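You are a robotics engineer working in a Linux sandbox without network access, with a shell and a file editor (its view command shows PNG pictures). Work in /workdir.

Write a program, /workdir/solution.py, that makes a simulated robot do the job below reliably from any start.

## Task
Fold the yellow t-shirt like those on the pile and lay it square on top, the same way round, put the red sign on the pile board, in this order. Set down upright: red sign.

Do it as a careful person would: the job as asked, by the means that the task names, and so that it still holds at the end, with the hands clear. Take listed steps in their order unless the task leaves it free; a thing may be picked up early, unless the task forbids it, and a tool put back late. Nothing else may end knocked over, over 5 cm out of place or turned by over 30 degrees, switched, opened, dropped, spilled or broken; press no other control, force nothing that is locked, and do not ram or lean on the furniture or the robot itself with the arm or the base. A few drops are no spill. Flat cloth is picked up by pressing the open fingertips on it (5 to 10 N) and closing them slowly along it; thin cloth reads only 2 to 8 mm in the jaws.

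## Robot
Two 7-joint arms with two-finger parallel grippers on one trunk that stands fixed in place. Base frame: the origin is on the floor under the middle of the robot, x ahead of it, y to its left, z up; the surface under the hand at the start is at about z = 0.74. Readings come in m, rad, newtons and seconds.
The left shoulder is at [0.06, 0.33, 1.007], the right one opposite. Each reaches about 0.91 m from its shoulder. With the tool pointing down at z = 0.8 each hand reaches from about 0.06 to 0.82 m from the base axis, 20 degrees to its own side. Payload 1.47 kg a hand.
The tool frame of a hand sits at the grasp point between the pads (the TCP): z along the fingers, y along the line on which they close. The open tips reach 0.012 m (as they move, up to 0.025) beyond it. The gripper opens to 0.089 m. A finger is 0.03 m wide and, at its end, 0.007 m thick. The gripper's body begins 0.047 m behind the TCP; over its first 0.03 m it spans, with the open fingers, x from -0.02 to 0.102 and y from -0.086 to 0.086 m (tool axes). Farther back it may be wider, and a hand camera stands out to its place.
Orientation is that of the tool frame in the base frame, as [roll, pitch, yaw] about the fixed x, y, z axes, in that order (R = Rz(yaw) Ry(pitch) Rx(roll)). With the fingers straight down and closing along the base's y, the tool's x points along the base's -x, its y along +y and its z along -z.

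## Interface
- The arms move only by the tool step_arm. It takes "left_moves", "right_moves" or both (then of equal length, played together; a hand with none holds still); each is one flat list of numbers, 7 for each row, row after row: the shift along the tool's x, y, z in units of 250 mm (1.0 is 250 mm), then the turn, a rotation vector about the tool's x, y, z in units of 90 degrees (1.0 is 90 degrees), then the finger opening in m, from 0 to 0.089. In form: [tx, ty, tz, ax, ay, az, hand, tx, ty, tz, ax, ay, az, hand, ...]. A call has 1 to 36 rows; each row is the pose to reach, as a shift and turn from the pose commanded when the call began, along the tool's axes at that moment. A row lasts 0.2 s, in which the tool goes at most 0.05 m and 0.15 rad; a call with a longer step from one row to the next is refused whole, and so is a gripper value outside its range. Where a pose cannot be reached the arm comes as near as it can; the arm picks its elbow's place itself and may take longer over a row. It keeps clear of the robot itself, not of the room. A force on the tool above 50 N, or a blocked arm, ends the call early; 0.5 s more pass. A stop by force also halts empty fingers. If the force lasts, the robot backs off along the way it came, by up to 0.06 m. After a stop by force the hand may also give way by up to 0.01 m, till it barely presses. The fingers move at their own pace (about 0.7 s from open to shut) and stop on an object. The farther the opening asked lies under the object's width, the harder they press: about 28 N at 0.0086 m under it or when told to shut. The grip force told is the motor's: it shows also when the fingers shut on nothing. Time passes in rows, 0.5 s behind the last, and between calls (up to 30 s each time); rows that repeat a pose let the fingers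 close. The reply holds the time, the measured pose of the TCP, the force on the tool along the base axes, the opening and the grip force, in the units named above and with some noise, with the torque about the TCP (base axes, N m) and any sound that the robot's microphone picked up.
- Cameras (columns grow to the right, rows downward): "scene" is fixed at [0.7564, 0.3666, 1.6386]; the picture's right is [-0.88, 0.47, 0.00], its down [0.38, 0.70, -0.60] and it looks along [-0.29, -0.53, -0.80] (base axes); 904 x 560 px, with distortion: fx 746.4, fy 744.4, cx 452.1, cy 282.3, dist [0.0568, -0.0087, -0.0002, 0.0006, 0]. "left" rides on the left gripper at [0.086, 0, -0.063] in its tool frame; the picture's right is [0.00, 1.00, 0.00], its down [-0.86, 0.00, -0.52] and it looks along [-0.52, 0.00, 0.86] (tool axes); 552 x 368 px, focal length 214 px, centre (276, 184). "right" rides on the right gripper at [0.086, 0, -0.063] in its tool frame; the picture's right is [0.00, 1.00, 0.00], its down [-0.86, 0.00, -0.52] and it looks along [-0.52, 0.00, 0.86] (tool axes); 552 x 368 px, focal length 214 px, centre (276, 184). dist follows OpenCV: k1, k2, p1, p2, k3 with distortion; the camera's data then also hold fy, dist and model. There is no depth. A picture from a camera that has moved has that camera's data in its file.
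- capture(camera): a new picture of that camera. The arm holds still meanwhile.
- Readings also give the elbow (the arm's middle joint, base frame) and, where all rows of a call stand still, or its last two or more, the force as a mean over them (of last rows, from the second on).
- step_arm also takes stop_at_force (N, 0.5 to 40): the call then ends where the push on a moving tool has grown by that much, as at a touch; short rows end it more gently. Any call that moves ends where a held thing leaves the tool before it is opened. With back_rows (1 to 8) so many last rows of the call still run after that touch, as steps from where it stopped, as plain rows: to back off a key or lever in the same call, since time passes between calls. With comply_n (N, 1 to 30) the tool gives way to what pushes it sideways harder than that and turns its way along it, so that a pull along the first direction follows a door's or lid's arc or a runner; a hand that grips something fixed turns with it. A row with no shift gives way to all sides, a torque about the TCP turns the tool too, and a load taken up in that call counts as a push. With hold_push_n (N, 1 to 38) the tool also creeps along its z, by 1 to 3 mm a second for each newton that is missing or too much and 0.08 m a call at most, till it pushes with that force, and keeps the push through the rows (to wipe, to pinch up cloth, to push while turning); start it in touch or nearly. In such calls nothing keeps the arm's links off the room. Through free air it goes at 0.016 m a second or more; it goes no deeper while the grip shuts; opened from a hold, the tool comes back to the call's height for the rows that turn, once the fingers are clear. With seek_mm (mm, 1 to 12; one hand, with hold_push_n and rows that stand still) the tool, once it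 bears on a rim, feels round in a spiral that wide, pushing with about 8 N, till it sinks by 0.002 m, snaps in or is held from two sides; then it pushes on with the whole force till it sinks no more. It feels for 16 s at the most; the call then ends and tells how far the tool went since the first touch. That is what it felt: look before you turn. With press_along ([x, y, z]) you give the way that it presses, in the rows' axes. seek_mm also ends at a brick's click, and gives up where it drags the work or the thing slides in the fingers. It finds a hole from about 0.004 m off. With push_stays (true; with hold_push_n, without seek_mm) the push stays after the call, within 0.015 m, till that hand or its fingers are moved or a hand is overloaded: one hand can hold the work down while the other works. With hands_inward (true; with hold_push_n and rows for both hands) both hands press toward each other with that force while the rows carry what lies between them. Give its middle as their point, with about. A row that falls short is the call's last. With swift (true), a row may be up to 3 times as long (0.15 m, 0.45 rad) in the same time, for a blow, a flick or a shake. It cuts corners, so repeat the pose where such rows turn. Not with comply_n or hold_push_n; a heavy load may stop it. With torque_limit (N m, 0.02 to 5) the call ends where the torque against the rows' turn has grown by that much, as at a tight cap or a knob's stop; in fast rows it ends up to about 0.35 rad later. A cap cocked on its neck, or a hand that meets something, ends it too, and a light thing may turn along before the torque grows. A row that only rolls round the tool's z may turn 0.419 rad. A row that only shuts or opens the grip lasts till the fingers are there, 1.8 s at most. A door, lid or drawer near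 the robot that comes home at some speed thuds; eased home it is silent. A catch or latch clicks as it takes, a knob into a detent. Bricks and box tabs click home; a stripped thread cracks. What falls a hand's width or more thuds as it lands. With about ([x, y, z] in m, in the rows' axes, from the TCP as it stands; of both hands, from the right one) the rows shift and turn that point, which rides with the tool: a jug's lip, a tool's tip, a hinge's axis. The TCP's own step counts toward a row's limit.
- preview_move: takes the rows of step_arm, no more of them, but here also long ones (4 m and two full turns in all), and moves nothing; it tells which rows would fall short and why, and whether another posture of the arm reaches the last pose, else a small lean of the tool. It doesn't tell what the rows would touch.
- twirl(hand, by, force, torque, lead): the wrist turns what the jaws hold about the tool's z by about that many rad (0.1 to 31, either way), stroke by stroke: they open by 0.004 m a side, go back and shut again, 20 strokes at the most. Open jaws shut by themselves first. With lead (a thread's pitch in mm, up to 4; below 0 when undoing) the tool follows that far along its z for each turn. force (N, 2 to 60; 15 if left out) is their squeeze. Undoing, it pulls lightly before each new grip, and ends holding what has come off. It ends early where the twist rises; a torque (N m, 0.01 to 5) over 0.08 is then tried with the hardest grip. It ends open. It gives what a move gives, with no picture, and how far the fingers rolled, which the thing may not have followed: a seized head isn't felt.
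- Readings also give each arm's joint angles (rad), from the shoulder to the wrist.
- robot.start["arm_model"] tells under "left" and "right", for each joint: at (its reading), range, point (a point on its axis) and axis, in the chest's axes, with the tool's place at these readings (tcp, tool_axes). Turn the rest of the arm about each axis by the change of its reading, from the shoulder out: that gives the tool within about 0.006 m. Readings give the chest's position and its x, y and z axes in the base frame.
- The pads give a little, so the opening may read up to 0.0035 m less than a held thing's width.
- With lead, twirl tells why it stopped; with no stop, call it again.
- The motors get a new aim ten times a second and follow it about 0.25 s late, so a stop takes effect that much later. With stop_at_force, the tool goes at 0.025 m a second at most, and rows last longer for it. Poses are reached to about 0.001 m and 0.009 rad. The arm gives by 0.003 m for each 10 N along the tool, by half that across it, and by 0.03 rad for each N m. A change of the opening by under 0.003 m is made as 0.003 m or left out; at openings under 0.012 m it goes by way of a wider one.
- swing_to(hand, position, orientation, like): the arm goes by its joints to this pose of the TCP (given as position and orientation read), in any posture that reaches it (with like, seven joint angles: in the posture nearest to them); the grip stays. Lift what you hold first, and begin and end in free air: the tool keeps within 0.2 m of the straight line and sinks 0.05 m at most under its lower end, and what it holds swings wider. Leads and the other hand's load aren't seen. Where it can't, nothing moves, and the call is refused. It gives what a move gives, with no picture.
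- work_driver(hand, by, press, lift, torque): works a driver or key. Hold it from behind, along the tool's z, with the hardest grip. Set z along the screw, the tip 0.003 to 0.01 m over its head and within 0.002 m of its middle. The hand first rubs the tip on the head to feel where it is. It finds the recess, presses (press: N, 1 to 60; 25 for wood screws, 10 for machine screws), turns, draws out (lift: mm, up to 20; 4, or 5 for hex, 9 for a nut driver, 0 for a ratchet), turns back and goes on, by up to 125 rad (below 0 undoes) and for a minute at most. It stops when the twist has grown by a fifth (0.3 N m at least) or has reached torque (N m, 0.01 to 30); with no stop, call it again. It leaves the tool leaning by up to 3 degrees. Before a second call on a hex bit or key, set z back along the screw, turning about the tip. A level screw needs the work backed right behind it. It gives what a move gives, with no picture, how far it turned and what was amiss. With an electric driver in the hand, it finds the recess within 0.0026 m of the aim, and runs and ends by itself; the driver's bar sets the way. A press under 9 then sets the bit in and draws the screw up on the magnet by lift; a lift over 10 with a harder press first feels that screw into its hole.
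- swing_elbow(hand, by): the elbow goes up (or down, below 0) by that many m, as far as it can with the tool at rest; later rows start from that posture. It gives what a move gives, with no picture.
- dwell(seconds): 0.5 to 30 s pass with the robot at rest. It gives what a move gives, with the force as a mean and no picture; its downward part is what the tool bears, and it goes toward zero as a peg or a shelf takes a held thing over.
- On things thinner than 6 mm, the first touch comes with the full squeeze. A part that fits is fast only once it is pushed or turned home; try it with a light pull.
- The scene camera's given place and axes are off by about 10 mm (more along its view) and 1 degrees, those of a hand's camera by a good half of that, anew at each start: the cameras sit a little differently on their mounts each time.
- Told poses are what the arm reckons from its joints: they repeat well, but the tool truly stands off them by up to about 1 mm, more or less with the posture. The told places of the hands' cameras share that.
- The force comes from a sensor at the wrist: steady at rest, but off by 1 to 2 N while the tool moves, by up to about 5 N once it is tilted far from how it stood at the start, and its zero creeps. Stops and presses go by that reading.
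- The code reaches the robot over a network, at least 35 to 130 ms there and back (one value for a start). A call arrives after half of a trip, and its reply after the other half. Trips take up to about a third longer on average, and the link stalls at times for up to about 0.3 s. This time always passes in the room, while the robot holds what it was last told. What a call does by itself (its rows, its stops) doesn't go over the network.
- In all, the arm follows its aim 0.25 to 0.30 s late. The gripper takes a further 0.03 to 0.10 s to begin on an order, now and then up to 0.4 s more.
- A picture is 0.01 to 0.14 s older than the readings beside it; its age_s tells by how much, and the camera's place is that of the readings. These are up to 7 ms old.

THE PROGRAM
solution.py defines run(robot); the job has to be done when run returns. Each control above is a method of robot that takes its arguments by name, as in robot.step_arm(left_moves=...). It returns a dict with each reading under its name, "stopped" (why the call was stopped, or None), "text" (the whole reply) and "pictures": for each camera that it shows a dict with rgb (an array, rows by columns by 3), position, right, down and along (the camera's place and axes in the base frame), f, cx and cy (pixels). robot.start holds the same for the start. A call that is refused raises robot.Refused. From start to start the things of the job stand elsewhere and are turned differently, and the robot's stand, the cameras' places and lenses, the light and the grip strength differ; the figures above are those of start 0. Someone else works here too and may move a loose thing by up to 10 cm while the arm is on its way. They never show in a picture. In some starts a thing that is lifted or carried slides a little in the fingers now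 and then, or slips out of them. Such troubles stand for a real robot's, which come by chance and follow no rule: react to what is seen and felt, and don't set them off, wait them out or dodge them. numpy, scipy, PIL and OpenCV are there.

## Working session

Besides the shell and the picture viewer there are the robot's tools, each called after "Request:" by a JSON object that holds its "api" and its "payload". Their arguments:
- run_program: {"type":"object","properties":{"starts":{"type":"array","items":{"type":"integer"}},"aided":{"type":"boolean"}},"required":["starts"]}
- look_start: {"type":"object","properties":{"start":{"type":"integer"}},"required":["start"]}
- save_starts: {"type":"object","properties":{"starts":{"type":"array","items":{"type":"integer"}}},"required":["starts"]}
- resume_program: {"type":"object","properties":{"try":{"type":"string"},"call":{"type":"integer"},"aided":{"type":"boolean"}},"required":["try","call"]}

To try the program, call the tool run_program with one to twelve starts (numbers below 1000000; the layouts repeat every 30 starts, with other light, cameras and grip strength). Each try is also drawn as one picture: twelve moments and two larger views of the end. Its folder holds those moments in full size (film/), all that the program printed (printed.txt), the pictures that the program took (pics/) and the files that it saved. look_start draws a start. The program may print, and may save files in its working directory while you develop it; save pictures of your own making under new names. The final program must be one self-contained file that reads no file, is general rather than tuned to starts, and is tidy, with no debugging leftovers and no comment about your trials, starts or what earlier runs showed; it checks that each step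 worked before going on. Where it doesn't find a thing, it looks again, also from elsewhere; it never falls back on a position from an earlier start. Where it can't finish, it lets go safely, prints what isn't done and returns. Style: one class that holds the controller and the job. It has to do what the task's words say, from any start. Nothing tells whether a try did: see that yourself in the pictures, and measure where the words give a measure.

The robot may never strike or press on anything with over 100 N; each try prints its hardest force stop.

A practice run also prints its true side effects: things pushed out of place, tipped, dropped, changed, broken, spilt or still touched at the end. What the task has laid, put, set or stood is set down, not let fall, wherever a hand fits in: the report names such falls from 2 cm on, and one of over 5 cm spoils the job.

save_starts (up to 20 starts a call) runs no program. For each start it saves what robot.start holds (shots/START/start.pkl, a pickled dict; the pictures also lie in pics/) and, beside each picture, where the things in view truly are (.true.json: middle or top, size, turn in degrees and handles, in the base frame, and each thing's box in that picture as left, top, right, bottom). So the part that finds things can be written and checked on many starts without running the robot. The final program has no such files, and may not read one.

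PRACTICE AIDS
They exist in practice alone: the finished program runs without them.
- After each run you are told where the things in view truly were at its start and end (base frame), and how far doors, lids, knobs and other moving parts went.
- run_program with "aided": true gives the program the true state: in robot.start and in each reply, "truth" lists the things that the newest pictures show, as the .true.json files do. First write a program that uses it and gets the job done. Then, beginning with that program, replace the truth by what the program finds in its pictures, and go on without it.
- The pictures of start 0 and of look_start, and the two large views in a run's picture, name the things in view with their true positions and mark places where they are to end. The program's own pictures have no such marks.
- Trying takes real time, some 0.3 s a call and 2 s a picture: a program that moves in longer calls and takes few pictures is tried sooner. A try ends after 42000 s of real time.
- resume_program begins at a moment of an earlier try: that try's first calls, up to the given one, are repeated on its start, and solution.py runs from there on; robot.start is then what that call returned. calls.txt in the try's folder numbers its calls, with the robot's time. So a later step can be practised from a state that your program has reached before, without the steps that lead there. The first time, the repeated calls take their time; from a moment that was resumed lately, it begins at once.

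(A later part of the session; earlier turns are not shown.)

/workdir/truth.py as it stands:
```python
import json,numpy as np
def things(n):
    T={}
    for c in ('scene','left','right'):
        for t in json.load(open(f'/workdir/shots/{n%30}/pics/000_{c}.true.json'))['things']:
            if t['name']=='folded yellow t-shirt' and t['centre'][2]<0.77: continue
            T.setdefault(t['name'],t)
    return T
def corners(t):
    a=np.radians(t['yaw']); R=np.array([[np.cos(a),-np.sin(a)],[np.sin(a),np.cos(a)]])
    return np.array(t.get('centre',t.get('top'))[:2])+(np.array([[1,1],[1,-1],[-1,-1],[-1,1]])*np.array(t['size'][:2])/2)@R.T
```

```bash
cd /workdir && cat src/20_vision.py src/30_table.py
```

```text
    # ---- Pictures ----

    def snap(self, hand):
        return dict(self.robot.capture(camera=hand)["pictures"][hand], hand=hand)

    def camera(self, picture, mount=None):
        """Where a picture was taken from, and its axes as columns."""
        mount = self.mount[picture["hand"]] if mount is None else mount
        axes = np.column_stack([picture["right"], picture["down"], picture["along"]])
        place = picture["position"] + axes @ mount[:3]
        return place, axes @ Rotation.from_rotvec(mount[3:]).as_matrix()

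    def top_view(self, picture, height):
        """The picture laid onto a level plane, and the cells that it shows past the fingers."""
        place, axes = self.camera(picture)
        rays = (GRID - place[:2]) @ axes[:2] + (height - place[2]) * axes[2]
        depth = np.maximum(rays[..., 2], 1e-3)
        column = (picture["cx"] - 0.5 + picture["f"] * rays[..., 0] / depth).astype(np.float32)
        row = (picture["cy"] - 0.5 + picture["f"] * rays[..., 1] / depth).astype(np.float32)
        rgb = np.asarray(picture["rgb"], np.uint8)
        aside = np.abs(column - picture["cx"])
        fingers = (row > 200) & (aside > 62) & (aside < row - 60)
        seen = (aside < rgb.shape[1] / 2 - 2) & (row > 1) & (row < 305) & ~fingers
        return cv2.remap(rgb, column, row, cv2.INTER_LINEAR, borderMode=cv2.BORDER_REPLICATE), seen

    def calibrate(self, pictures):
        """Find how the cameras sit on their mounts: rays to the same spot have to cross."""
        height = TABLE + 0.03
        sift = cv2.SIFT_create(contrastThreshold=0.01)
        features = []
        for picture in pictures:
            rgb, seen = self.top_view(picture, height)
            grey = cv2.cvtColor(rgb, cv2.COLOR_RGB2GRAY)
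            points = sift.detect(grey, cv2.erode(np.uint8(seen), np.ones((7, 7))))
            points = list({point.pt: point for point in points}.values())
            for point in points:
                point.angle = 0
            points, looks = sift.compute(grey, points)
            spots = ORIGIN + CELL * np.array([point.pt for point in points]).reshape(-1, 2)
            place, axes = self.camera(picture)
            rays = (np.column_stack([spots, np.full(len(spots), height)]) - place) @ axes
            features.append((spots, rays / np.linalg.norm(rays, axis=1, keepdims=True), looks))
        pairs = []
        for a, b in itertools.combinations(range(len(pictures)), 2):
            if min(len(features[a][0]), len(features[b][0])) < 10:
                continue
            matches = cv2.BFMatcher().knnMatch(features[a][2], features[b][2], k=2)
            found = [(best.queryIdx, best.trainIdx) for best, other in matches
                     if best.distance < 0.7 * other.distance]
            i, j = np.array(found, int).reshape(-1, 2).T
            near = np.linalg.norm(features[a][0][i] - features[b][0][j], axis=1) < 0.08
            pairs.append((a, b, features[a][1][i[near]], features[b][1][j[near]]))
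        spread = np.tile([0.005] * 3 + [0.01] * 3, 2)

        def misses(values):
            mounts = dict(zip(HANDS, (values * spread).reshape(2, 6)))
            cameras = [self.camera(picture, mounts[picture["hand"]]) for picture in pictures]
            gaps = [0.3 * values]
            for a, b, rays_a, rays_b in pairs:
                across = np.cross(rays_a @ cameras[a][1].T, rays_b @ cameras[b][1].T)
                across /= np.maximum(np.linalg.norm(across, axis=1, keepdims=True), 0.1)
                gaps.append(across @ (cameras[a][0] - cameras[b][0]) / 0.001)
            return np.concatenate(gaps)

        values = np.zeros(12)
        for scale in (3.0, 0.7):
            values = least_squares(misses, values, loss="cauchy", f_scale=scale).x
        self.mount = dict(zip(HANDS, (values * spread).reshape(2, 6)))

    def colours(self, pictures, height):
        """Colour masks of a level plane, each cell from the picture that sees it steepest."""
        rgb = np.zeros(GRID.shape[:2] + (3,), np.float32)
        least = np.full(GRID.shape[:2], np.inf)
        for picture in pictures:
            view, seen = self.top_view(picture, height)
            place = self.camera(picture)[0]
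            slant = np.linalg.norm(GRID - place[:2], axis=2) / (place[2] - height)
            steeper = seen & (slant < least)
            rgb[steeper], least[steeper] = view[steeper], slant[steeper]
        red, green, blue = np.moveaxis(cv2.GaussianBlur(rgb, (0, 0), 0.7) + 4, 2, 0)
        warmth, yellowness = (red - green) / (red + green), (green - blue) / (green + blue)
        seen = np.isfinite(least)
        return {
            "seen": seen,
            "yellow": seen & (yellowness > 0.29) & (warmth > -0.05) & (warmth < 0.22),
            "green": seen & (warmth < -0.05) & (yellowness < 0.25) & (green > 30),
            "red": seen & (warmth > 0.25) & (yellowness < 0.14) & (red > 55),
        }

    # ---- Masks ----

    @staticmethod
    def distance(mask):
        """Each cell's distance from a mask."""
        return CELL * cv2.distanceTransform(np.uint8(~mask), cv2.DIST_L2, 5)

    @staticmethod
    def area(mask):
        return np.count_nonzero(mask) * CELL ** 2

    @staticmethod
    def polygon(corners):
        mask = np.zeros(GRID.shape[:2], np.uint8)
        cv2.fillPoly(mask, [np.int32(np.round(16 * (corners - ORIGIN) / CELL))], 1, shift=4)
        return mask > 0

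    @staticmethod
    def cell(point):
        index = np.round((point - ORIGIN) / CELL).astype(int)[::-1]
        return tuple(np.clip(index, 0, np.array(GRID.shape[:2]) - 1))

    def blobs(self, mask, least_area):
        """A mask's separate parts with their holes filled, the largest first."""
        mask = cv2.morphologyEx(np.uint8(mask), cv2.MORPH_OPEN, np.ones((3, 3)))
        contours = cv2.findContours(mask, cv2.RETR_EXTERNAL, cv2.CHAIN_APPROX_SIMPLE)[0]
        return [self.polygon(ORIGIN + CELL * contour[:, 0])
                for contour in sorted(contours, key=cv2.contourArea, reverse=True)
                if cv2.contourArea(contour) * CELL ** 2 > least_area]

    def rectangle(self, mask):
        """The middle, the long axis, and the length and width of the rectangle round a mask."""
        middle, size, angle = cv2.minAreaRect(np.float32(GRID[mask]))
        axis = np.array([np.cos(np.radians(angle)), np.sin(np.radians(angle))])
        axis = axis if size[0] > size[1] else self.across(axis)
        return np.array(middle), axis, np.array(sorted(size, reverse=True))

    def local(self, origin, axis):
        """Each cell's place along an axis and to the left of it."""
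        return (GRID - origin) @ axis, (GRID - origin) @ self.across(axis)

    # ---- The table ----

    def survey(self):
        """Look round: calibrate the cameras, and find the table's edge, the pile and room to work."""
        for hand in (RIGHT, LEFT):
            self.swing_home(hand)
        pictures = []
        for x, y, z, yaw, ahead, toe in [
            (0.48, 0.18, 1.0, 30, -10, 10), (0.55, 0.25, 1.03, 90, 10, 30),
            (0.52, 0.17, 1.0, 200, 25, 0), (0.56, 0.15, 0.98, 270, 10, -5),
            (0.55, 0.36, 1.03, 130, 5, 15),
        ]:
            self.move({hand: self.aim((x, SIDE[hand] * y), z, yaw, self.toe(hand, toe, ahead), WIDE)
                       for hand in HANDS})
            pictures += [self.snap(hand) for hand in HANDS]
        self.calibrate(pictures)
        view = self.colours(pictures, TABLE)
        top = view["green"][np.abs(GRID[:, 0, 1]) < 0.35].mean(axis=0) > 0.4
        yellow = self.blobs(view["yellow"] & (GRID[..., 0] < GRID[0, top.argmax(), 0] + 0.6), 0.015)
        if not top.any() or len(yellow) < 2:
            raise RuntimeError("the table with its shirts isn't in sight")
        self.edge = GRID[0, top.argmax(), 0]
        pile = min(yellow, key=lambda blob: view["green"][self.distance(blob) < 0.02].mean())
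        self.pile = self.rectangle(pile)
        loose = np.any([blob for blob in yellow if blob is not pile], axis=0)
        self.blocked = np.zeros(GRID.shape[:2], bool)
        self.map_room(view, loose)
        self.measure_pile()

    def map_room(self, view, shirt):
        """Mark what stands on the table, and find the middle of the widest free lane."""
        shown = view["seen"] & (self.distance(shirt | view["red"]) > 0.01)
        things = cv2.morphologyEx(np.uint8(shown & ~view["green"]), cv2.MORPH_OPEN, np.ones((4, 4)))
        self.blocked[shown] = things[shown]
        self.blocked &= np.abs(GRID[..., 0] - self.edge - 0.265) < 0.255
        closed = self.blocked[:, GRID[0, :, 0] < self.edge + 0.46].any(axis=1)
        room = self.distance((closed | (np.abs(GRID[:, 0, 1]) > 0.45))[:, None])
        self.lane = GRID[room.argmax(), 0, 1]

    def over_pile(self):
        """A picture from straight above the pile."""
        self.move({RIGHT: self.aim(self.pile[0] - [0.04, 0.05], 0.99, 90, self.toe(RIGHT, 25), WIDE)})
        return self.snap(RIGHT)

    def measure_pile(self):
        """The pile's middle, the direction of its collars, and its length and width."""
        view = self.colours([self.over_pile()], PILE_TOP)
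        near = self.blobs(view["yellow"] & (np.linalg.norm(GRID - self.pile[0], axis=2) < 0.24), 0.025)
        if not near:
            raise RuntimeError("the pile isn't in sight")
        middle, axis, size = self.rectangle(near[0])
        chest = GRID[near[0] & view["green"]]
        collar = middle - chest.mean(axis=0) if len(chest) else middle
        self.pile = middle, axis * np.sign(axis @ collar), size

    def on_pile(self, margin):
        middle, axis, size = self.pile
        along, aside = self.local(middle, axis)
        return (np.abs(along) < size[0] / 2 + margin) & (np.abs(aside) < size[1] / 2 + margin)

    def find_shirt(self, view):
        blobs = self.blobs(view["yellow"] & ~self.on_pile(0.025), 0.008)
        return blobs[0] if blobs else None

    def look(self, height=0.004):
        """The shirt's mask from above, and whether the print on its chest shows."""
        for shift in (0, 0.2, -0.2):
            self.move({hand: self.aim((self.edge + 0.22, self.lane + shift + SIDE[hand] * 0.17), 1.04,
                                      90, self.toe(hand, 20), WIDE) for hand in HANDS})
            view = self.colours([self.snap(hand) for hand in HANDS], TABLE + height)
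            shirt = self.find_shirt(view)
            if shirt is not None:
                self.map_room(view, shirt)
                return shirt, self.area(shirt & view["green"]) > 0.0006
        raise RuntimeError("the shirt isn't in sight")

    # ---- The sign ----

    def see_sign(self):
        """The sign's middle and long axis in a new picture of the right hand, or None."""
        red = self.colours([self.snap(RIGHT)], TABLE + 0.022)["red"]
        blobs = self.blobs(red & (np.abs(GRID[..., 0] - self.edge - 0.27) < 0.29), 0.0006)
        return self.rectangle(blobs[0])[:2] if blobs else None

    def search_sign(self):
        self.move({RIGHT: self.aim(z=max(self.pose[RIGHT][2], 0.93)), LEFT: self.rest(LEFT)})
        for x, y in ((0.12, -0.36), (0.12, -0.58), (0.12, -0.1), (0.32, -0.4), (0.3, -0.05)):
            self.move({RIGHT: self.aim((self.edge + x, y), 1.0, 90, self.toe(RIGHT, 15), WIDE)})
            sign = self.see_sign()
            if sign is not None:
                return sign
        raise RuntimeError("the sign isn't in sight")

    def take_sign(self):
        sign = None
        for _ in range(8):
            middle, axis = sign or self.search_sign()
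            hover = self.aim(middle, TABLE + 0.07, self.yaw_for(RIGHT, self.across(axis), 100), (0, 0), 0.07)
            self.move({RIGHT: hover + [0, 0, 0.06, 0, 0, 0, 0]}, {RIGHT: hover})
            sign = self.see_sign()
            if sign is None or np.linalg.norm(sign[0] - middle) > 0.006 or abs(sign[1] @ axis) < 0.99:
                continue
            if self.move({RIGHT: self.aim(z=TABLE + 0.013)}, stop_at_force=6):
                self.move({RIGHT: self.aim(grip=0), "rows": 2})
                if 0.015 < self.reading["right_width"] < 0.045:
                    return
            self.move({RIGHT: self.aim(grip=0.07)}, {RIGHT: self.aim(z=TABLE + 0.13)})
            sign = None
        raise RuntimeError("the sign couldn't be picked up")

    def move_sign(self, spot, axis):
        """Carry the sign low over the table to a spot, and set it down there."""
        self.take_sign()
        yaw = self.yaw_for(RIGHT, self.across(axis), 100)
        way = [(self.edge + 0.06, self.pose[RIGHT][1]), (self.edge + 0.06, spot[1]), spot]
        self.move({RIGHT: self.aim(z=TABLE + 0.037)},
                  *[{RIGHT: self.aim(xy, yaw=yaw), "pace": 0.03} for xy in way])
        self.move({RIGHT: self.aim(z=TABLE + 0.008)}, stop_at_force=4)
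        self.move({RIGHT: self.aim(grip=0.045), "rows": 2},
                  {RIGHT: self.aim(z=TABLE + 0.1), "pace": 0.025}, {RIGHT: self.aim(z=TABLE + 0.15, grip=WIDE)})
        sign = self.see_sign()
        return sign is not None and np.linalg.norm(sign[0] - spot) < 0.02

    def park_sign(self):
        """Get the sign out of the way of the sleeves."""
        free = (self.distance(self.blocked) > 0.07) & (GRID[..., 1] < self.lane - 0.44)
        spots = GRID[free & (np.abs(GRID[..., 0] - self.edge - 0.08) < 0.025)]
        if len(spots):
            spot = spots[np.linalg.norm(spots - [self.edge + 0.07, self.lane - 0.5], axis=1).argmin()]
            any(self.move_sign(spot, np.array([0, 1])) for _ in range(3))

    def place_sign(self):
        """Stand the sign on the bare part of the board."""
        for _ in range(4):
            view = self.colours([self.over_pile()], TABLE + 0.009)
            boards = self.blobs(view["seen"] & ~view["green"] & self.on_pile(0.13), 0.04)
            if not boards:
                continue
            middle, axis, _ = self.pile
            room = np.minimum(self.distance(~boards[0]), self.distance(view["yellow"]) - 0.02)
            along, aside = self.local(middle, axis)
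            room = np.where((np.abs(aside) < 0.02) & (along < 0) & ~self.on_pile(0), room, 0)
            if room.max() > 0.015 and self.move_sign(GRID.reshape(-1, 2)[room.argmax()], self.across(axis)):
                return
        raise RuntimeError("the sign doesn't stand on the board")
```

```bash
cd /workdir && cat src/40_cloth.py src/50_job.py
```

```text
    # ---- Handling cloth ----

    def pinch_pose(self, hand, point, closing, tilt, facing):
        """Fingertips on the table at a point, tilted about the closing line as the reach demands."""
        ahead = self.across(closing)
        ahead *= np.sign(ahead @ (point - SHOULDER[hand][:2]))
        for degrees in range(tilt, 50, 4):
            sine = np.sin(np.radians(degrees))
            pose = self.aim(point + 0.02 * sine * ahead, TABLE + 0.015 * sine,
                            self.yaw_for(hand, closing, facing), degrees * ahead, 0)
            if self.reaches(hand, pose + [*(0.02 * closing), 0.08, 0, 0, 0, 0]):
                return pose
        raise RuntimeError("the cloth lies out of reach")

    def pinch(self, spots, opening=0.04, sweep=True, tilt=0, facing=80, layers=0.003):
        """Pinch up cloth; spots maps hands to a point and the closing direction.

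        With sweep, one finger stays on the point and the other comes in from that direction,
        so that an edge is taken without pulling at the rest.
        """
        room = self.distance(self.blocked)
        shut, start = {}, {}
        for hand, (point, closing) in spots.items():
            middle = point + sweep * closing * opening / 2
            if min(room[self.cell(middle + side * closing * opening / 2)] for side in (-1, 1)) < 0.006:
                raise RuntimeError("there is no room for the fingers")
            shut[hand] = self.pinch_pose(hand, point, closing, tilt, facing)
            start[hand] = shut[hand] + [*(middle - point), layers + 0.002, 0, 0, 0, opening]
        idle = {hand: self.rest(hand) for hand in HANDS if hand not in spots and not self.holds(hand)}
        above = lambda lift: {hand: start[hand] + [0, 0, lift, 0, 0, 0, 0] for hand in spots}
        if not self.move({**idle, **above(0.12)}, above(0.03), {**start, "pace": 0.015}):
            raise RuntimeError("the hand was stopped on its way down")
        closed = {hand: self.aim(shut[hand][:2], grip=0) for hand in spots}
        self.move({hand: self.aim() for hand in spots} | {"rows": 2}, closed | {"rows": 5}, closed,
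                  hold_push_n=7)
        if all(map(self.holds, spots)):
            return True
        self.let_go({hand: np.zeros(2) for hand in spots})
        return False

    def let_go(self, strokes):
        """Open the hands, stroke the pinched edge down flat, and lift them off."""
        ends = {hand: self.pose[hand][:2] + stroke for hand, stroke in strokes.items()}
        self.move({hand: self.aim(grip=0.022) for hand in ends},
                  {hand: self.aim(end, grip=0.03) for hand, end in ends.items()} | {"pace": 0.02},
                  {hand: self.aim(z=self.pose[hand][2] + 0.12) for hand in ends})

    def abreast(self, x, z, span, ahead=0, toe=25):
        """Poses that hold a line square across the lane."""
        return {hand: self.aim((x, self.lane + SIDE[hand] * span / 2), z, 90, self.toe(hand, toe, ahead))
                for hand in HANDS}

    def lay_down(self, span, drop, end, toe=25):
        """Lay what hangs between the hands onto the table, drawing it toward the robot."""
        far, high = min(end + drop + 0.06, self.edge + 0.46), TABLE + drop + 0.035
        self.carry(self.abreast(far, high, span, 45, toe) | {"pace": 0.04},
                   self.abreast(far, high, span, 45, toe),
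                   self.abreast(end + 0.06, TABLE + 0.06, span, 5, toe) | {"pace": 0.04},
                   self.abreast(end, TABLE + 0.02, span, 0, toe) | {"pace": 0.03})
        self.let_go({hand: np.array([-0.04, 0]) for hand in HANDS})

    def corner(self, shirt, direction):
        """The pinch that takes the shirt's farthest point in a direction."""
        points = GRID[shirt & (self.distance(self.blocked) > 0.03) & (GRID[..., 0] > self.edge + 0.03)]
        if not len(points):
            raise RuntimeError("the shirt doesn't lie free on the table")
        reach = points @ direction
        end = points[reach > reach.max() - 0.003].mean(axis=0)
        outward = self.unit(end - points[np.linalg.norm(points - end, axis=1) < 0.04].mean(axis=0))
        return end - 0.018 * outward, self.across(self.unit(outward + self.unit(direction)))

    def trail(self, hand, end):
        """Let the shirt hang from one hand and lay out its tail, lowest corner farthest."""
        high = self.aim((self.edge + 0.37, self.lane), 1.28, 90, self.toe(hand, 10, 55))
        self.carry({hand: self.aim(z=self.pose[hand][2] + 0.09)}, {hand: high}, *[{hand: pose} for pose in end])

    # ---- Spreading ----

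    def shirt_outline(self, half, place):
        """An outline laid with its collar at (x, y) and its length at an angle."""
        points = np.array(half + [(down, -out) for down, out in half[::-1]])
        axis = np.array([np.cos(place[2]), np.sin(place[2])])
        return place[:2] + points @ np.array([axis, self.across(axis)])

    def fit(self, mismatch, guess, steps):
        simplex = np.vstack([guess, guess + np.diag(steps)])
        result = minimize(mismatch, guess, method="Nelder-Mead",
                          options={"initial_simplex": simplex, "xatol": 5e-4, "fatol": 1e-3})
        return result.x, result.fun

    def fit_diagonal(self, shirt, line):
        """Match the shirt as it lies when it was held by a cuff and the opposite hem corner."""
        beyond = GRID[..., 0] > line + 0.08

        def mismatch(place):
            model = self.polygon(self.shirt_outline(OUTLINE, place))
            return self.area((model ^ shirt) & beyond) / max(self.area(shirt & beyond), 0.01)

        fits = []
        for side in (1, -1):
            cuff, hem = np.array(CUFF) * [1, side], np.array(HEM) * [1, -side]
            angle = -side * np.pi / 2 - np.arctan2(*(cuff - hem)[::-1])
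            middle = Rotation.from_euler("z", angle).apply([*(cuff + hem) / 2, 0])[:2]
            guess = np.array([line - middle[0], self.lane - middle[1], angle])
            place, left_over = self.fit(mismatch, guess, [0.015, 0.015, 0.08])
            fits.append((place, left_over + (abs(place[2] - angle) > 0.4)))
        return min(fits, key=lambda found: found[1])

    def fit_flat(self, shirt):
        """Match the shirt as it lies flat with its collar near, whatever its sleeves do."""
        def mismatch(place):
            missing = self.polygon(self.shirt_outline(TRUNK, place)) & ~shirt
            extra = shirt & ~self.polygon(self.shirt_outline(OUTLINE, place))
            return self.area(missing | extra) / self.area(shirt)

        points = GRID[shirt]
        guess = np.array([points[:, 0].max() - HEM[0], points[:, 1].mean(), 0])
        return self.fit(mismatch, guess, [0.015, 0.015, 0.08])

    def edge_near(self, shirt, point, outward):
        """Where the shirt really ends on the line through a point."""
        along, aside = self.local(point, outward)
        strip = shirt & (np.abs(aside) < 0.006) & (np.abs(along) < 0.025)
        if not strip.any() or along[strip].max() > 0.02:
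            raise RuntimeError("the shirt's edge isn't where it should be")
        return point + outward * along[strip].max()

    def shake_out(self):
        """Take the shirt anywhere, let it hang, and lay it out lengthwise."""
        shirt, face_up = self.look()
        hand = LEFT
        if self.area(shirt) < 0.06:
            middle = GRID[shirt].mean(axis=0)
            self.move({RIGHT: self.rest(RIGHT), LEFT: self.aim(middle, TABLE + 0.16, 90, (0, 0), 0.05)},
                      {LEFT: self.aim(z=TABLE + 0.045)}, {LEFT: self.aim(grip=0), "rows": 2})
            if not self.holds(LEFT):
                self.let_go({LEFT: np.zeros(2)})
                shirt, face_up = self.look()
        if not self.holds(LEFT):
            hand = LEFT if face_up else RIGHT
            if not self.pinch({hand: self.corner(shirt, [0.8, SIDE[hand] * 0.6])}, 0.05, sweep=False):
                raise RuntimeError("the shirt couldn't be picked up")
        self.trail(hand, [self.aim((self.edge + 0.04, self.lane), 0.94, lean=(0, 0)),
                          self.aim((self.edge + 0.07, self.lane), TABLE + 0.05)])
        self.let_go({hand: np.zeros(2)})

    def take_diagonal(self):
        """Take the far corner, then the corner that hangs lowest from it, and lay out the two."""
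        if not any(self.pinch({LEFT: self.corner(self.look()[0], [1, 0])}, 0.05, sweep=False) for _ in range(3)):
            raise RuntimeError("the first corner couldn't be pinched")
        self.trail(LEFT, [self.aim((self.edge + 0.05, self.lane + 0.13), 0.96, lean=self.toe(LEFT, 25))])
        for _ in range(3):
            self.move({RIGHT: self.aim((self.edge + 0.3, self.lane - 0.15), 1.0, 90, self.toe(RIGHT, 20), WIDE)})
            shirt = self.find_shirt(self.colours([self.snap(RIGHT)], TABLE + 0.004))
            if shirt is not None and self.pinch({RIGHT: self.corner(shirt, [0.95, -0.3])}, 0.05, sweep=False):
                break
        else:
            raise RuntimeError("the second corner couldn't be pinched")
        span = np.linalg.norm(self.pose[LEFT][:3] - self.pose[RIGHT][:3]) * 1.1
        self.carry({RIGHT: self.aim(z=TABLE + 0.1)}, self.abreast(self.edge + 0.25, 1.12, span))
        self.move(self.abreast(self.edge + 0.25, 1.12, 0.58) | {"pace": 0.01}, stop_at_force=2.5)
        span = self.pose[LEFT][1] - self.pose[RIGHT][1] - 0.012
        if not all(map(self.holds, HANDS)):
            raise RuntimeError("a corner slipped")
        self.lay_down(span, 0.28, self.edge + 0.05)

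    def turn_over(self, hold=0.1, depth=0.025, opening=0.04):
        """Take the shirt by its shoulders and lay it flat, collar near."""
        for _ in range(3):
            shirt, _ = self.look()
            place, mismatch = self.fit_diagonal(shirt, self.edge + 0.05)
            if mismatch > 0.15:
                raise RuntimeError("the shirt didn't open")
            seam = self.unit(np.subtract(OUTLINE[3], NECK))
            shoulder = NECK + seam * (hold - NECK[1]) / seam[1]
            points = self.shirt_outline([shoulder, shoulder + self.across(seam)], place)
            spots = {}
            for hand, point, outward in ((RIGHT, points[0], points[1] - points[0]),
                                         (LEFT, points[3], points[2] - points[3])):
                spots[hand] = self.edge_near(shirt, point, outward) - depth * outward, outward
            if self.pinch(spots, opening, tilt=20, facing=100):
                break
        else:
            raise RuntimeError("the shoulders couldn't be pinched")
        span = np.linalg.norm(self.pose[LEFT][:2] - self.pose[RIGHT][:2])
        self.carry({hand: self.aim(z=TABLE + 0.09) for hand in HANDS},
                   self.abreast(self.edge + 0.3, 1.05, span, 20, 30))
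        self.lay_down(span, 0.385, self.edge + 0.05, 30)

    def spread(self):
        """Bring the shirt to lie flat and face down; give its collar's place and its long axis."""
        self.shake_out()
        self.take_diagonal()
        self.turn_over()
        shirt, face_up = self.look()
        place, mismatch = self.fit_flat(shirt)
        if face_up or mismatch > 0.06:
            raise RuntimeError("the shirt doesn't lie flat and face down")
        return place[:2], np.array([np.cos(place[2]), np.sin(place[2])])

    # ---- Folding ----

    def fold_over(self, goals, height, strokes):
        """Carry what the hands pinch over to their goals in a low arc, and lay it down."""
        steps = []
        for angle in np.linspace(0, np.pi, 7)[1:]:
            share, step = (1 - np.cos(angle)) / 2, {}
            for hand, goal in goals.items():
                start = self.pose[hand]
                rise = share * height + 0.3 * np.linalg.norm(goal) * np.sin(angle)
                step[hand] = self.aim(start[:2] + share * goal, start[2] + rise)
            steps.append(step)
        self.carry(*steps)
        self.let_go(strokes)

    def fold_side(self, hand, collar, axis, half):
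        """Fold in one side: first the sleeve, then the hem corner, then whatever sticks out."""
        outward = SIDE[hand] * self.across(axis)
        down, out = self.local(collar, axis)
        out = SIDE[hand] * out
        todo = ["sleeve", "hem"]
        for _ in range(6):
            shirt, _ = self.look()
            part = todo[0] if todo else "rest"
            score = {"sleeve": out - (down > 0.25), "hem": out + 0.7 * down, "rest": out}[part]
            score = np.where(shirt, score, -1)
            end = score > score.max() - 0.003
            end_down, end_out = down[end].mean(), out[end].mean()
            if part == "rest" and end_out < half + 0.012:
                return
            end_down = np.clip(end_down, 0.03, HEM[0] - 0.018)
            point = collar + end_down * axis + (end_out - 0.025) * outward
            if self.pinch({hand: (point, outward)}, facing=60, layers=0.005):
                flap = (HEM[1] if part == "hem" else end_out) - 0.025 - half
                goal = collar + end_down * axis + (half - flap) * outward
                self.fold_over({hand: goal - point}, 0.014, {hand: -0.04 * outward})
                todo = todo[1:]
        raise RuntimeError("a side of the shirt doesn't stay folded")

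    def fold_half(self, collar, axis):
        """Fold the hem up to the collar."""
        down, out = self.local(collar, axis)
        for _ in range(3):
            shirt, _ = self.look()
            spots, ends = {}, []
            for hand in HANDS:
                score = np.where(shirt, down + SIDE[hand] * out, -1)
                end = score > score.max() - 0.003
                outward = 0.5 * axis + 0.866 * SIDE[hand] * self.across(axis)
                spots[hand] = GRID[end].mean(axis=0) - 0.02 * self.unit(outward + axis) - 0.012 * outward, outward
                ends.append((spots[hand][0] - collar) @ axis)
            if self.pinch(spots, tilt=20, facing=30, layers=0.006):
                crease = self.pile[2][0] - 0.004
                goals = {hand: 2 * (crease - end) * axis for hand, end in zip(HANDS, ends)}
                self.fold_over(goals, 0.02, {hand: -0.03 * axis for hand in HANDS})
                return
        raise RuntimeError("the hem couldn't be pinched")

    def stack(self, axis, hands=HANDS, depth=0.03):
        """Lift the folded shirt by its crease and lay it onto the pile, which turns it face up."""
        self.measure_pile()
        middle, ahead, size = self.pile
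        half = 0.062 * (len(hands) - 1)
        for _ in range(3):
            shirt, _ = self.look(0.012)
            centre = GRID[shirt].mean(axis=0)
            down, out = self.local(centre, axis)
            spots = {}
            for hand in hands:
                crease = down[shirt & (np.abs(out - SIDE[hand] * half) < 0.01)].max()
                spots[hand] = centre + (crease - depth) * axis + SIDE[hand] * half * self.across(axis), axis
            if self.pinch(spots, depth + 0.02, tilt=8, facing=270, layers=0.012):
                break
        else:
            raise RuntimeError("the folded shirt couldn't be pinched")
        drop = size[0] - depth

        def over(along, z, lean):
            return {hand: self.aim(middle + along * ahead + SIDE[hand] * half * self.across(ahead), z,
                                   self.yaw_for(hand, ahead, 270),
                                   lean * ahead - SIDE[hand] * 8 * self.across(ahead)) for hand in hands}

        far, near = size[0] / 2, depth - size[0] / 2
        self.carry({hand: self.aim(self.pose[hand][:2] - 0.06 * axis, TABLE + 0.14) for hand in hands},
                   {hand: self.aim(z=PILE_TOP + drop + 0.05) for hand in hands},
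                   over(0, PILE_TOP + drop + 0.05, 30), over(far + 0.015, PILE_TOP + drop + 0.035, 60),
                   over(far + 0.015, PILE_TOP + drop + 0.025, 60) | {"rows": 2},
                   over(near + 0.04, PILE_TOP + 0.05, 15) | {"pace": 0.03},
                   over(near, PILE_TOP + 0.02, 10) | {"pace": 0.02})
        self.let_go({hand: -0.04 * ahead for hand in hands})

    # ---- The job ----

    def put_down(self):
        """Leave the shirt lying in the lane, with both hands open above it."""
        loaded = [hand for hand in HANDS if self.holds(hand)][:1]
        free = [hand for hand in HANDS if hand not in loaded]
        self.move({hand: self.aim(grip=max(self.pose[hand][6], 0.03)) for hand in free},
                  {hand: self.aim(z=max(self.pose[hand][2], 0.92)) for hand in free},
                  {hand: self.rest(hand) for hand in free})
        for hand in loaded:
            self.move({hand: self.aim(z=max(self.pose[hand][2], 1.05))},
                      {hand: self.aim((self.edge + 0.3, self.lane), 1.2, 90, (30, 0))},
                      {hand: self.aim((self.edge + 0.12, self.lane), TABLE + 0.05, lean=(0, 0))})
            self.let_go({hand: np.zeros(2)})
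        self.move({hand: self.rest(hand) for hand in HANDS})
        for hand in HANDS:
            self.swing_home(hand)
```

```bash
cd /workdir && cat dev.py dev_log.py build.sh mock2.py off.py
```

```text
import traceback
class Dev(ShirtFolder):
    def let_go(self, strokes):
        self.robot.capture(camera="scene")
        super().let_go(strokes)
    def look(self, *a):
        r = super().look(*a); log("LOOK", "area", round(self.area(r[0]), 4), "star", r[1], "lane", round(self.lane, 3)); return r
    def fit_diagonal(self, *a):
        r = super().fit_diagonal(*a); log("DIAG", r); return r
    def fit_flat(self, *a):
        r = super().fit_flat(*a); log("FLAT", r); return r
    def pinch(self, spots, *a, **k):
        r = super().pinch(spots, *a, **k); log("PINCH", {h: np.round(np.r_[s], 3).tolist() for h, s in spots.items()}, r); return r
    def lay_down(self, *a):
        for c in HANDS + ("scene",): self.robot.capture(camera=c)
        super().lay_down(*a)
VAR = {  # hold, depth, opening, carry
    0: (0.10, 0.025, 0.04, 2), 3: (0.10, 0.035, 0.035, 1), 6: (0.085, 0.025, 0.04, 2), 8: (0.085, 0.035, 0.035, 1),
    12: (0.13, 0.025, 0.04, 2), 18: (0.13, 0.035, 0.035, 1), 19: (0.10, 0.02, 0.04, 2), 21: (0.10, 0.035, 0.035, 2),
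    24: (0.085, 0.02, 0.04, 1), 29: (0.115, 0.025, 0.04, 2), 5: (0.13, 0.02, 0.04, 2), 11: (0.115, 0.02, 0.04, 1)}
def job(b, n):
    hold, depth, opening, carry = VAR.get(n, VAR[0])
    b.survey(); log("SURVEY", b.edge, b.lane, b.pile)
    b.park_sign()
    for attempt in range(2):
        try:
            b.shake_out(); b.take_diagonal(); b.turn_over(hold, depth, opening)
            break
        except RuntimeError as e:
            log("TROUBLE", e)
            if attempt: return
            b.put_down()
    shirt, up = b.look(); place, m = b.fit_flat(shirt)
    if m > 0.2: return
    collar, axis = place[:2], np.array([np.cos(place[2]), np.sin(place[2])])
    for h in HANDS:
        try: b.fold_side(h, collar, axis, 0.09)
        except RuntimeError as e:
            log("TROUBLE", e); b.put_down()
    b.fold_half(collar, axis)
    b.stack(axis, HANDS if carry == 2 else (RIGHT,))
    b.move({LEFT: b.rest(LEFT)}); b.over_pile()
    b.place_sign(); b.over_pile()
def run(robot):
    b = Dev(Spy(robot))
    try: job(b, STARTS[tuple(robot.start["left_position"][:2])])
    except Exception: log(traceback.format_exc())

# ======== development wrapper ========
import time as _time
_LOG = open("log.txt", "w")
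def log(*a): print(*a, file=_LOG, flush=True)
class Spy:
    def __init__(s, robot): s.r = robot; s.start = robot.start; s.Refused = robot.Refused; s.n = 0; s.truth = None
    def __getattr__(s, name):
        def call(**kw):
            t = _time.time()
            for k in kw:
                if k.endswith("_moves"): kw[k] = [float(v) for v in kw[k]]
            r = getattr(s.r, name)(**kw); s.n += 1
            if name == "capture":
                s.truth = r.get("truth")
                x = [(t["own_corners"], t["neck"], t.get("lies_open"), t["top_z"]) for t in s.truth or [] if t["name"] == "yellow t-shirt" and "own_corners" in t]
                log(f"#{s.n} pic", kw["camera"], *x)
            elif "time_s" in r:
                hs = [h for h in HANDS if h + "_moves" in kw or kw.get("hand") == h]
                n = max([len(v) // 7 for k, v in kw.items() if k.endswith("_moves")] or [0])
                log(f"#{s.n} t={r['time_s']:.1f} real={_time.time()-t:.0f} n={n}", *[f"| {h[0]} {np.round(r[h+'_position'],3).tolist()} w={r[h+'_width']} g={r[h+'_grip_force']} f={r[h+'_ft_force']} q={np.round(r[h+'_joint angles'],1).tolist()}" for h in hs])
                for line in r["text"].split("\n"):
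                    if line and not line.startswith(("time_s", "left_", "right_", "chest ", "left joints", "right joints", "truth")): log("      TEXT", line[:200])
            return r
        return call
cd /workdir; cat src/*.py dev_log.py starts.py dev.py > solution.py
"""Dry run with synthetic masks: reach, clearance, row limits."""
import sys,os,inspect,numpy as np,runpy
os.chdir('/tmp'); sys.path.insert(0,'/workdir')
from mock import Mock
from truth import things,corners
from scipy.spatial.transform import Rotation as Rot
G=runpy.run_path('/workdir/solution.py'); globals().update({k:v for k,v in G.items() if not k.startswith('__')})
class M(Mock):
    def step_arm(s,**kw):
        if kw.get('stop_at_force')==2.5:
            for h in HANDS: kw[h+'_moves']=kw[h+'_moves'][:28]
        r=super().step_arm(**kw)
        for h in HANDS:
            if s.r[h+'_width']==0: s.r[h+'_width']=0.026 if any(f.function=='take_sign' for f in inspect.stack(0)) else 0.003
        return s.reply()
def make(n):
    T=things(n); c=np.array(T['yellow t-shirt']['centre'][:2])
    class D(Dev):
        worst=(9,''); far=(0,''); k=0
        def survey(s):
            for h in HANDS: s.swing_home(h)
            s.edge=min((0.275,0.325,0.375),key=lambda v:abs(v-(c[0]-0.24))); s.lane=c[1]-0.03; s.blocked=np.zeros(GRID.shape[:2],bool)
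            p=T['folded yellow t-shirt']; a=np.radians(p['yaw']+90); s.pile=(np.array(p['centre'][:2]),np.array([np.cos(a),np.sin(a)]),np.array([.229,.189])); s.sign=np.array(T['red sign']['centre'][:2])
        def snap(s,h): return None
        def measure_pile(s): s.over_pile()
        def colours(s,*a):
            z=np.zeros(GRID.shape[:2],bool); return dict(seen=~z,green=~s.polygon(corners(T['pile board'])),yellow=s.on_pile(0),red=z)
        def map_room(s,*a): pass
        def see_sign(s): return s.sign,np.array([0,1.])
        def move_sign(s,spot,axis):
            super().move_sign(spot,axis); s.sign=spot; return True
        def find_shirt(s,v):
            f=[x.function for x in inspect.stack(0)]; e,l=s.edge,s.lane; flat=np.array([e,l,0.05*(n%3-1)])
            if 'shake_out' in f: return np.linalg.norm(GRID-c,axis=2)<0.11
            if 'take_diagonal' in f: return s.polygon(np.array([[e+.05,l-.05],[e+.05,l+.05],[e+.38,l-0.02]]))
            if 'turn_over' in f:
                side=1 if n%2 else -1; cuff,hem=np.array(CUFF)*[1,side],np.array(HEM)*[1,-side]; a=-side*np.pi/2-np.arctan2(*(cuff-hem)[::-1]); m=Rot.from_euler('z',a).apply([*(cuff+hem)/2,0])[:2]
                return s.polygon(s.shirt_outline(OUTLINE,np.array([e+.05-m[0],l-m[1],a])))&(GRID[...,0]>e+.05)
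            if 'fold_side' in f:
                s.k+=1
                if s.k%3: return s.polygon(s.shirt_outline(OUTLINE if n%2 else TRUNK,flat))
            if 'fold_side' in f or 'fold_half' in f: return s.polygon(s.shirt_outline([(0,.092),(.435,.092)],flat))
            if 'stack' in f: return s.polygon(s.shirt_outline([(0,.092),(.229,.092)],flat))
            return s.polygon(s.shirt_outline(TRUNK,flat))
        def plan(s,steps):
            rows=super().plan(steps); who='/'.join(x.function for x in inspect.stack(0)[2:5])
            for r in rows:
                s.worst=min(s.worst,(round(s.clearance(r),3),who))
                for h in HANDS:
                    tcp,turn=s.tool(h,r[h]); al=turn.apply([0,0,1]); arm=tcp-SHOULDER[h]
                    s.far=max(s.far,(round(np.linalg.norm(arm-0.247*al-0.076*s.unit(arm-(arm@al)*al)),3),who))
            return rows
    return D
for n in map(int,sys.argv[1:]):
    m=M(n); b=make(n)(Spy(m))
    try: job(b,n); e=''
    except RuntimeError as x: e=str(x)+' '+'/'.join(f.name for f in __import__('traceback').extract_tb(x.__traceback__)[2:])
    print(n,round(m.t),*b.worst,*b.far,e)
print([l for l in open('/tmp/log.txt') if 'TROUBLE' in l])
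import pickle,glob,json,runpy,numpy as np,cv2,time
from tools import loadpic,tile
from truth import things,corners
ns={}
exec(''.join(open(f).read() for f in sorted(glob.glob('/workdir/src/*.py'))),ns)
globals().update({k:v for k,v in ns.items() if not k.startswith('__')})
class R0:
    start=pickle.load(open('/workdir/shots/0/start.pkl','rb'))
def pics(d):
    return [dict(loadpic(f),hand=f.split('_')[-1][:-4],n=int(f.split('/')[-1][:3])) for f in sorted(glob.glob(d+'/pics/*.png')) if '/000_' not in f and 'scene' not in f]
def disp(im,xr=(0.1,1.0),yr=(-0.8,0.7),k=1):
    a=[int(round((v-o)/CELL)) for v,o in zip(xr+yr,(ORIGIN[0],)*2+(ORIGIN[1],)*2)]
    im=im[a[2]:a[3],a[0]:a[1]].swapaxes(0,1)[::-1,::-1]
    if im.dtype==bool: im=np.uint8(im)*255
    im=np.dstack([im]*3) if im.ndim==2 else im[:,:,::-1]
    return cv2.resize(np.ascontiguousarray(im),None,fx=k,fy=k,interpolation=cv2.INTER_AREA if k<1 else cv2.INTER_CUBIC)
```

```bash
cd /workdir && sh build.sh && time python mock2.py 0 3 6 8 12 18 19 21 24 29 5 11; cat mock.py; ls runs | tail -15; ls runs/007_start0/pics; cat runs/007_start0/log.txt | cut -c1-220 | head -40
```

```text
0 194 0.027 carry/fold_over/fold_half 0.637 let_go/let_go/fold_over 
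3 191 0.019 carry/turn_over/job 0.637 let_go/let_go/fold_over 
6 133 -0.002 carry/turn_over/job 0.617 pinch/pinch/take_diagonal 
8 112 0.112 pinch/pinch/take_diagonal 0.637 carry/trail/take_diagonal 
12 112 0.112 pinch/pinch/take_diagonal 0.637 carry/trail/take_diagonal 
18 189 0.027 carry/fold_over/fold_half 0.635 let_go/let_go/fold_over 
19 196 0.027 carry/fold_over/fold_half 0.638 let_go/let_go/stack 
21 197 0.019 carry/turn_over/job 0.638 carry/stack/job 
24 189 0.012 carry/turn_over/job 0.637 carry/fold_over/fold_side 
29 196 0.027 carry/fold_over/fold_half 0.637 let_go/let_go/stack 
5 194 0.027 carry/fold_over/fold_half 0.637 carry/stack/job 
11 188 0.027 carry/fold_over/fold_half 0.635 let_go/let_go/fold_over 
['TROUBLE the hands would meet\n', 'TROUBLE the hands would meet\n', 'TROUBLE the cloth lies out of reach\n', 'TROUBLE the cloth lies out of reach\n', 'TROUBLE the cloth lies out of reach\n', 'TROUBLE the cloth lies out of reach\n']
"""Dry run of solution.py against a stand-in robot: catches Python errors and over-long rows."""
import sys,pickle,json,numpy as np,runpy
from scipy.spatial.transform import Rotation as Rot
class Refused(Exception): pass
class Mock:
    Refused=Refused
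    def __init__(s,n):
        s.start=pickle.load(open(f'/workdir/shots/{n}/start.pkl','rb'))
        s.start['truth']=[t for c in ('scene','left','right') for t in json.load(open(f'/workdir/shots/{n}/pics/000_{c}.true.json'))['things']]
        s.r=dict(s.start); s.t=0
    def reply(s):
        s.r['time_s']=s.t; s.r['text']=''; return dict(s.r)
    def capture(s,camera): return s.reply()
    def dwell(s,seconds): s.t+=seconds; return s.reply()
    def swing_to(s,hand,position,orientation,like=None):
        s.r[hand+'_position']=position; s.r[hand+'_orientation']=orientation; return s.reply()
    def step_arm(s,left_moves=None,right_moves=None,**kw):
        for h,m in (('left',left_moves),('right',right_moves)):
            if m is None: continue
            m=np.array(m).reshape(-1,7); assert len(m)<=36
            P=np.vstack([np.zeros(3),m[:,:3]*.25]); Q=Rot.from_rotvec(np.vstack([np.zeros(3),m[:,3:6]*np.pi/2]))
            k=3 if kw.get('swift') else 1
            d=np.linalg.norm(np.diff(P,axis=0),axis=1); rv=(Q[:-1].inv()*Q[1:]).as_rotvec(); a=np.linalg.norm(rv,axis=1)
            roll=(np.linalg.norm(rv[:,:2],axis=1)<0.01)&(d<0.001)
            assert d.max()<=0.05*k and (a<=np.where(roll,0.419,0.15*k)).all(),(d,a)
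            assert m[:,6].min()>=0 and m[:,6].max()<=0.089
            R=Rot.from_euler('xyz',s.r[h+'_orientation'])
            s.r[h+'_position']=(s.r[h+'_position']+R.apply(P[-1])).round(4).tolist(); s.r[h+'_orientation']=(R*Q[-1]).as_euler('xyz').tolist(); s.r[h+'_width']=m[-1,6]
            n=len(m)
        s.t+=0.2*n+0.5
        return s.reply()
if __name__=='__main__':
    for n in map(int,sys.argv[1:]):
        m=Mock(n); runpy.run_path('/workdir/solution.py')['run'](m); print(n,'ok',round(m.t))
006_start27
006_start4
006_start9
007_start0
007_start11
007_start12
007_start18
007_start19
007_start21
007_start24
007_start29
007_start3
007_start5
007_start6
007_start8
000_left.json
000_left.png
000_right.json
000_right.png
000_scene.json
000_scene.png
005_left.json
005_left.png
006_right.json
006_right.png
008_left.json
008_left.png
009_right.json
009_right.png
012_left.json
012_left.png
013_right.json
013_right.png
015_left.json
015_left.png
016_right.json
016_right.png
019_left.json
019_left.png
020_right.json
020_right.png
022_left.json
022_left.png
023_right.json
023_right.png
026_left.json
026_left.png
027_right.json
027_right.png
029_left.json
029_left.png
030_right.json
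030_right.png
032_left.json
032_left.png
033_right.json
033_right.png
#1 t=2.1 real=2 n=0 | r [0.421, -0.3, 1.105] w=0.0889 g=0.0 f=[-0.2, 0.0, 0.1] q=[0.1, -0.4, -0.0, 2.0, -0.0, 1.5, -1.5]
#2 t=4.2 real=1 n=0 | l [0.42, 0.3, 1.105] w=0.0889 g=0.0 f=[-0.3, 0.1, 0.1] q=[0.1, -0.4, -0.0, 2.0, -0.0, 1.5, -1.5]
#3 t=6.1 real=1 n=3 | l [0.5, 0.208, 1.074] w=0.0889 g=0.1 f=[0.1, -0.1, 0.0] q=[0.2, -0.1, -0.1, 1.9, 0.3, 1.3, -1.5] | r [0.499, -0.209, 1.074] w=0.0889 g=0.1 f=[0.3, -0.4, 0.7] q=[0.2, -0.1, -0.1, 1.9, 0.3, 1.3, -1.5]
#4 pic left ([[0.62, 0.084, 0.742], [0.579, 0.079, 0.741], [0.524, 0.176, 0.741], [0.607, 0.002, 0.741]], [0.468, 0.085, 0.741], 0.2, 0.861)
#5 pic right ([[0.62, 0.084, 0.742], [0.579, 0.079, 0.741], [0.524, 0.176, 0.741], [0.607, 0.002, 0.741]], [0.468, 0.085, 0.741], 0.2, 0.861)
#6 t=9.2 real=2 n=8 | l [0.615, 0.22, 1.003] w=0.0889 g=0.1 f=[0.1, 0.1, 0.2] q=[0.2, 0.2, -0.0, 1.8, -0.0, 1.0, -0.6] | r [0.616, -0.22, 1.004] w=0.0889 g=0.1 f=[-0.3, -0.5, 0.3] q=[0.2, 0.2, -0.0, 1.8, -0.0, 1.0, -0.7]
#7 pic left ([[0.62, 0.084, 0.742], [0.579, 0.079, 0.741], [0.524, 0.176, 0.741], [0.607, 0.002, 0.741]], [0.468, 0.085, 0.741], 0.2, 0.861)
#8 pic right ([[0.62, 0.084, 0.742], [0.579, 0.079, 0.741], [0.524, 0.176, 0.741], [0.607, 0.002, 0.741]], [0.468, 0.085, 0.741], 0.2, 0.861)
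#9 t=13.0 real=2 n=11 | l [0.51, 0.17, 1.023] w=0.0889 g=0.1 f=[0.1, -0.1, 0.1] q=[0.3, -0.3, 0.1, 2.3, -0.2, 0.7, 0.9] | r [0.51, -0.17, 1.023] w=0.0889 g=0.0 f=[-0.5, -0.3, 0.6] q=[0.3, -0.3, 0.1, 2.3, -0.2, 0.7, 0.9]
#10 pic left ([[0.62, 0.084, 0.742], [0.579, 0.079, 0.741], [0.524, 0.176, 0.741], [0.607, 0.002, 0.741]], [0.468, 0.085, 0.741], 0.2, 0.861)
#11 pic right ([[0.62, 0.084, 0.742], [0.579, 0.079, 0.741], [0.524, 0.176, 0.741], [0.607, 0.002, 0.741]], [0.468, 0.085, 0.741], 0.2, 0.861)
#12 t=16.1 real=2 n=12 | l [0.576, 0.126, 1.005] w=0.0889 g=0.1 f=[-0.1, 0.0, 0.1] q=[0.3, 0.2, 0.2, 1.7, -0.3, 1.2, 2.2] | r [0.576, -0.125, 1.004] w=0.0889 g=0.0 f=[-0.7, -0.2, 0.0] q=[0.3, 0.2, 0.2, 1.7, -0.3, 1.2, 2.
#13 pic left ([[0.62, 0.084, 0.742], [0.579, 0.079, 0.741], [0.524, 0.176, 0.741], [0.607, 0.002, 0.741]], [0.468, 0.085, 0.741], 0.2, 0.861)
#14 pic right ([[0.62, 0.084, 0.742], [0.579, 0.079, 0.741], [0.524, 0.176, 0.741], [0.607, 0.002, 0.741]], [0.468, 0.085, 0.741], 0.2, 0.861)
#15 t=19.8 real=2 n=15 | l [0.407, 0.204, 1.021] w=0.0889 g=0.0 f=[0.4, 0.1, -0.1] q=[0.4, -0.8, -0.1, 2.8, -0.1, 0.6, 0.4] | r [0.408, -0.204, 1.02] w=0.0889 g=0.1 f=[-1.1, -0.8, 0.6] q=[0.4, -0.8, -0.1, 2.7, -0.1, 0.6,
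#16 pic left ([[0.62, 0.084, 0.742], [0.579, 0.079, 0.741], [0.524, 0.176, 0.741], [0.607, 0.002, 0.741]], [0.468, 0.085, 0.741], 0.2, 0.861)
#17 pic right ([[0.62, 0.084, 0.742], [0.579, 0.079, 0.741], [0.524, 0.176, 0.741], [0.607, 0.002, 0.741]], [0.468, 0.085, 0.741], 0.2, 0.861)
#18 t=23.8 real=3 n=16 | l [0.547, 0.264, 1.02] w=0.0889 g=0.0 f=[0.0, -0.3, 0.1] q=[1.5, -0.6, -1.4, 2.1, -0.0, 0.9, -1.5] | r [0.546, -0.265, 1.021] w=0.0889 g=0.1 f=[-0.2, -0.5, 1.4] q=[1.5, -0.6, -1.4, 2.1, -0.0, 0.9
#19 pic left ([[0.62, 0.084, 0.742], [0.579, 0.079, 0.741], [0.524, 0.176, 0.741], [0.607, 0.002, 0.741]], [0.468, 0.085, 0.741], 0.2, 0.861)
#20 pic right ([[0.62, 0.084, 0.742], [0.579, 0.079, 0.741], [0.524, 0.176, 0.741], [0.607, 0.002, 0.741]], [0.468, 0.085, 0.741], 0.2, 0.861)
#21 t=27.1 real=2 n=12 | l [0.484, 0.185, 1.024] w=0.0889 g=0.0 f=[0.3, -0.1, -0.1] q=[1.9, -0.5, -1.4, 1.9, -0.3, 1.4, -2.0] | r [0.485, -0.184, 1.024] w=0.0889 g=0.1 f=[0.6, -0.2, -0.2] q=[1.9, -0.5, -1.4, 1.9, -0.3, 1
#22 pic left ([[0.62, 0.084, 0.742], [0.579, 0.079, 0.741], [0.524, 0.176, 0.741], [0.607, 0.002, 0.741]], [0.468, 0.085, 0.741], 0.2, 0.861)
#23 pic right ([[0.62, 0.084, 0.742], [0.579, 0.079, 0.741], [0.524, 0.176, 0.741], [0.607, 0.002, 0.741]], [0.468, 0.085, 0.741], 0.2, 0.861)
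#24 t=30.0 real=2 n=10 | l [0.55, 0.228, 1.074] w=0.0889 g=0.1 f=[0.2, 0.0, 0.1] q=[1.8, -0.3, -1.6, 1.7, 0.0, 1.3, -1.3] | r [0.55, -0.129, 1.074] w=0.0889 g=0.0 f=[0.0, -0.1, 0.7] q=[2.2, -0.3, -1.7, 1.7, -0.0, 1.2, -1
#25 pic left ([[0.62, 0.084, 0.742], [0.579, 0.079, 0.741], [0.524, 0.176, 0.741], [0.607, 0.002, 0.741]], [0.468, 0.085, 0.741], 0.2, 0.861)
#26 pic right ([[0.62, 0.084, 0.742], [0.579, 0.079, 0.741], [0.524, 0.176, 0.741], [0.607, 0.002, 0.741]], [0.468, 0.085, 0.741], 0.2, 0.861)
#27 t=31.9 real=1 n=6 | l [0.5, 0.408, 1.073] w=0.0889 g=0.0 f=[0.1, 0.1, 0.1] q=[1.3, -0.5, -1.3, 1.8, -0.1, 1.5, -1.6] | r [0.62, -0.358, 1.024] w=0.0889 g=0.1 f=[0.4, -0.1, 0.9] q=[2.1, -0.6, -2.0, 1.5, -0.2, 1.4, -1.
#28 pic left ([[0.62, 0.084, 0.742], [0.579, 0.079, 0.741], [0.524, 0.176, 0.741], [0.607, 0.002, 0.741]], [0.468, 0.085, 0.741], 0.2, 0.861)
#29 pic right ([[0.62, 0.084, 0.742], [0.579, 0.079, 0.741], [0.524, 0.176, 0.741], [0.607, 0.002, 0.741]], [0.468, 0.085, 0.741], 0.2, 0.861)
real	0m7.042s
user	0m5.807s
sys	0m0.715s
```

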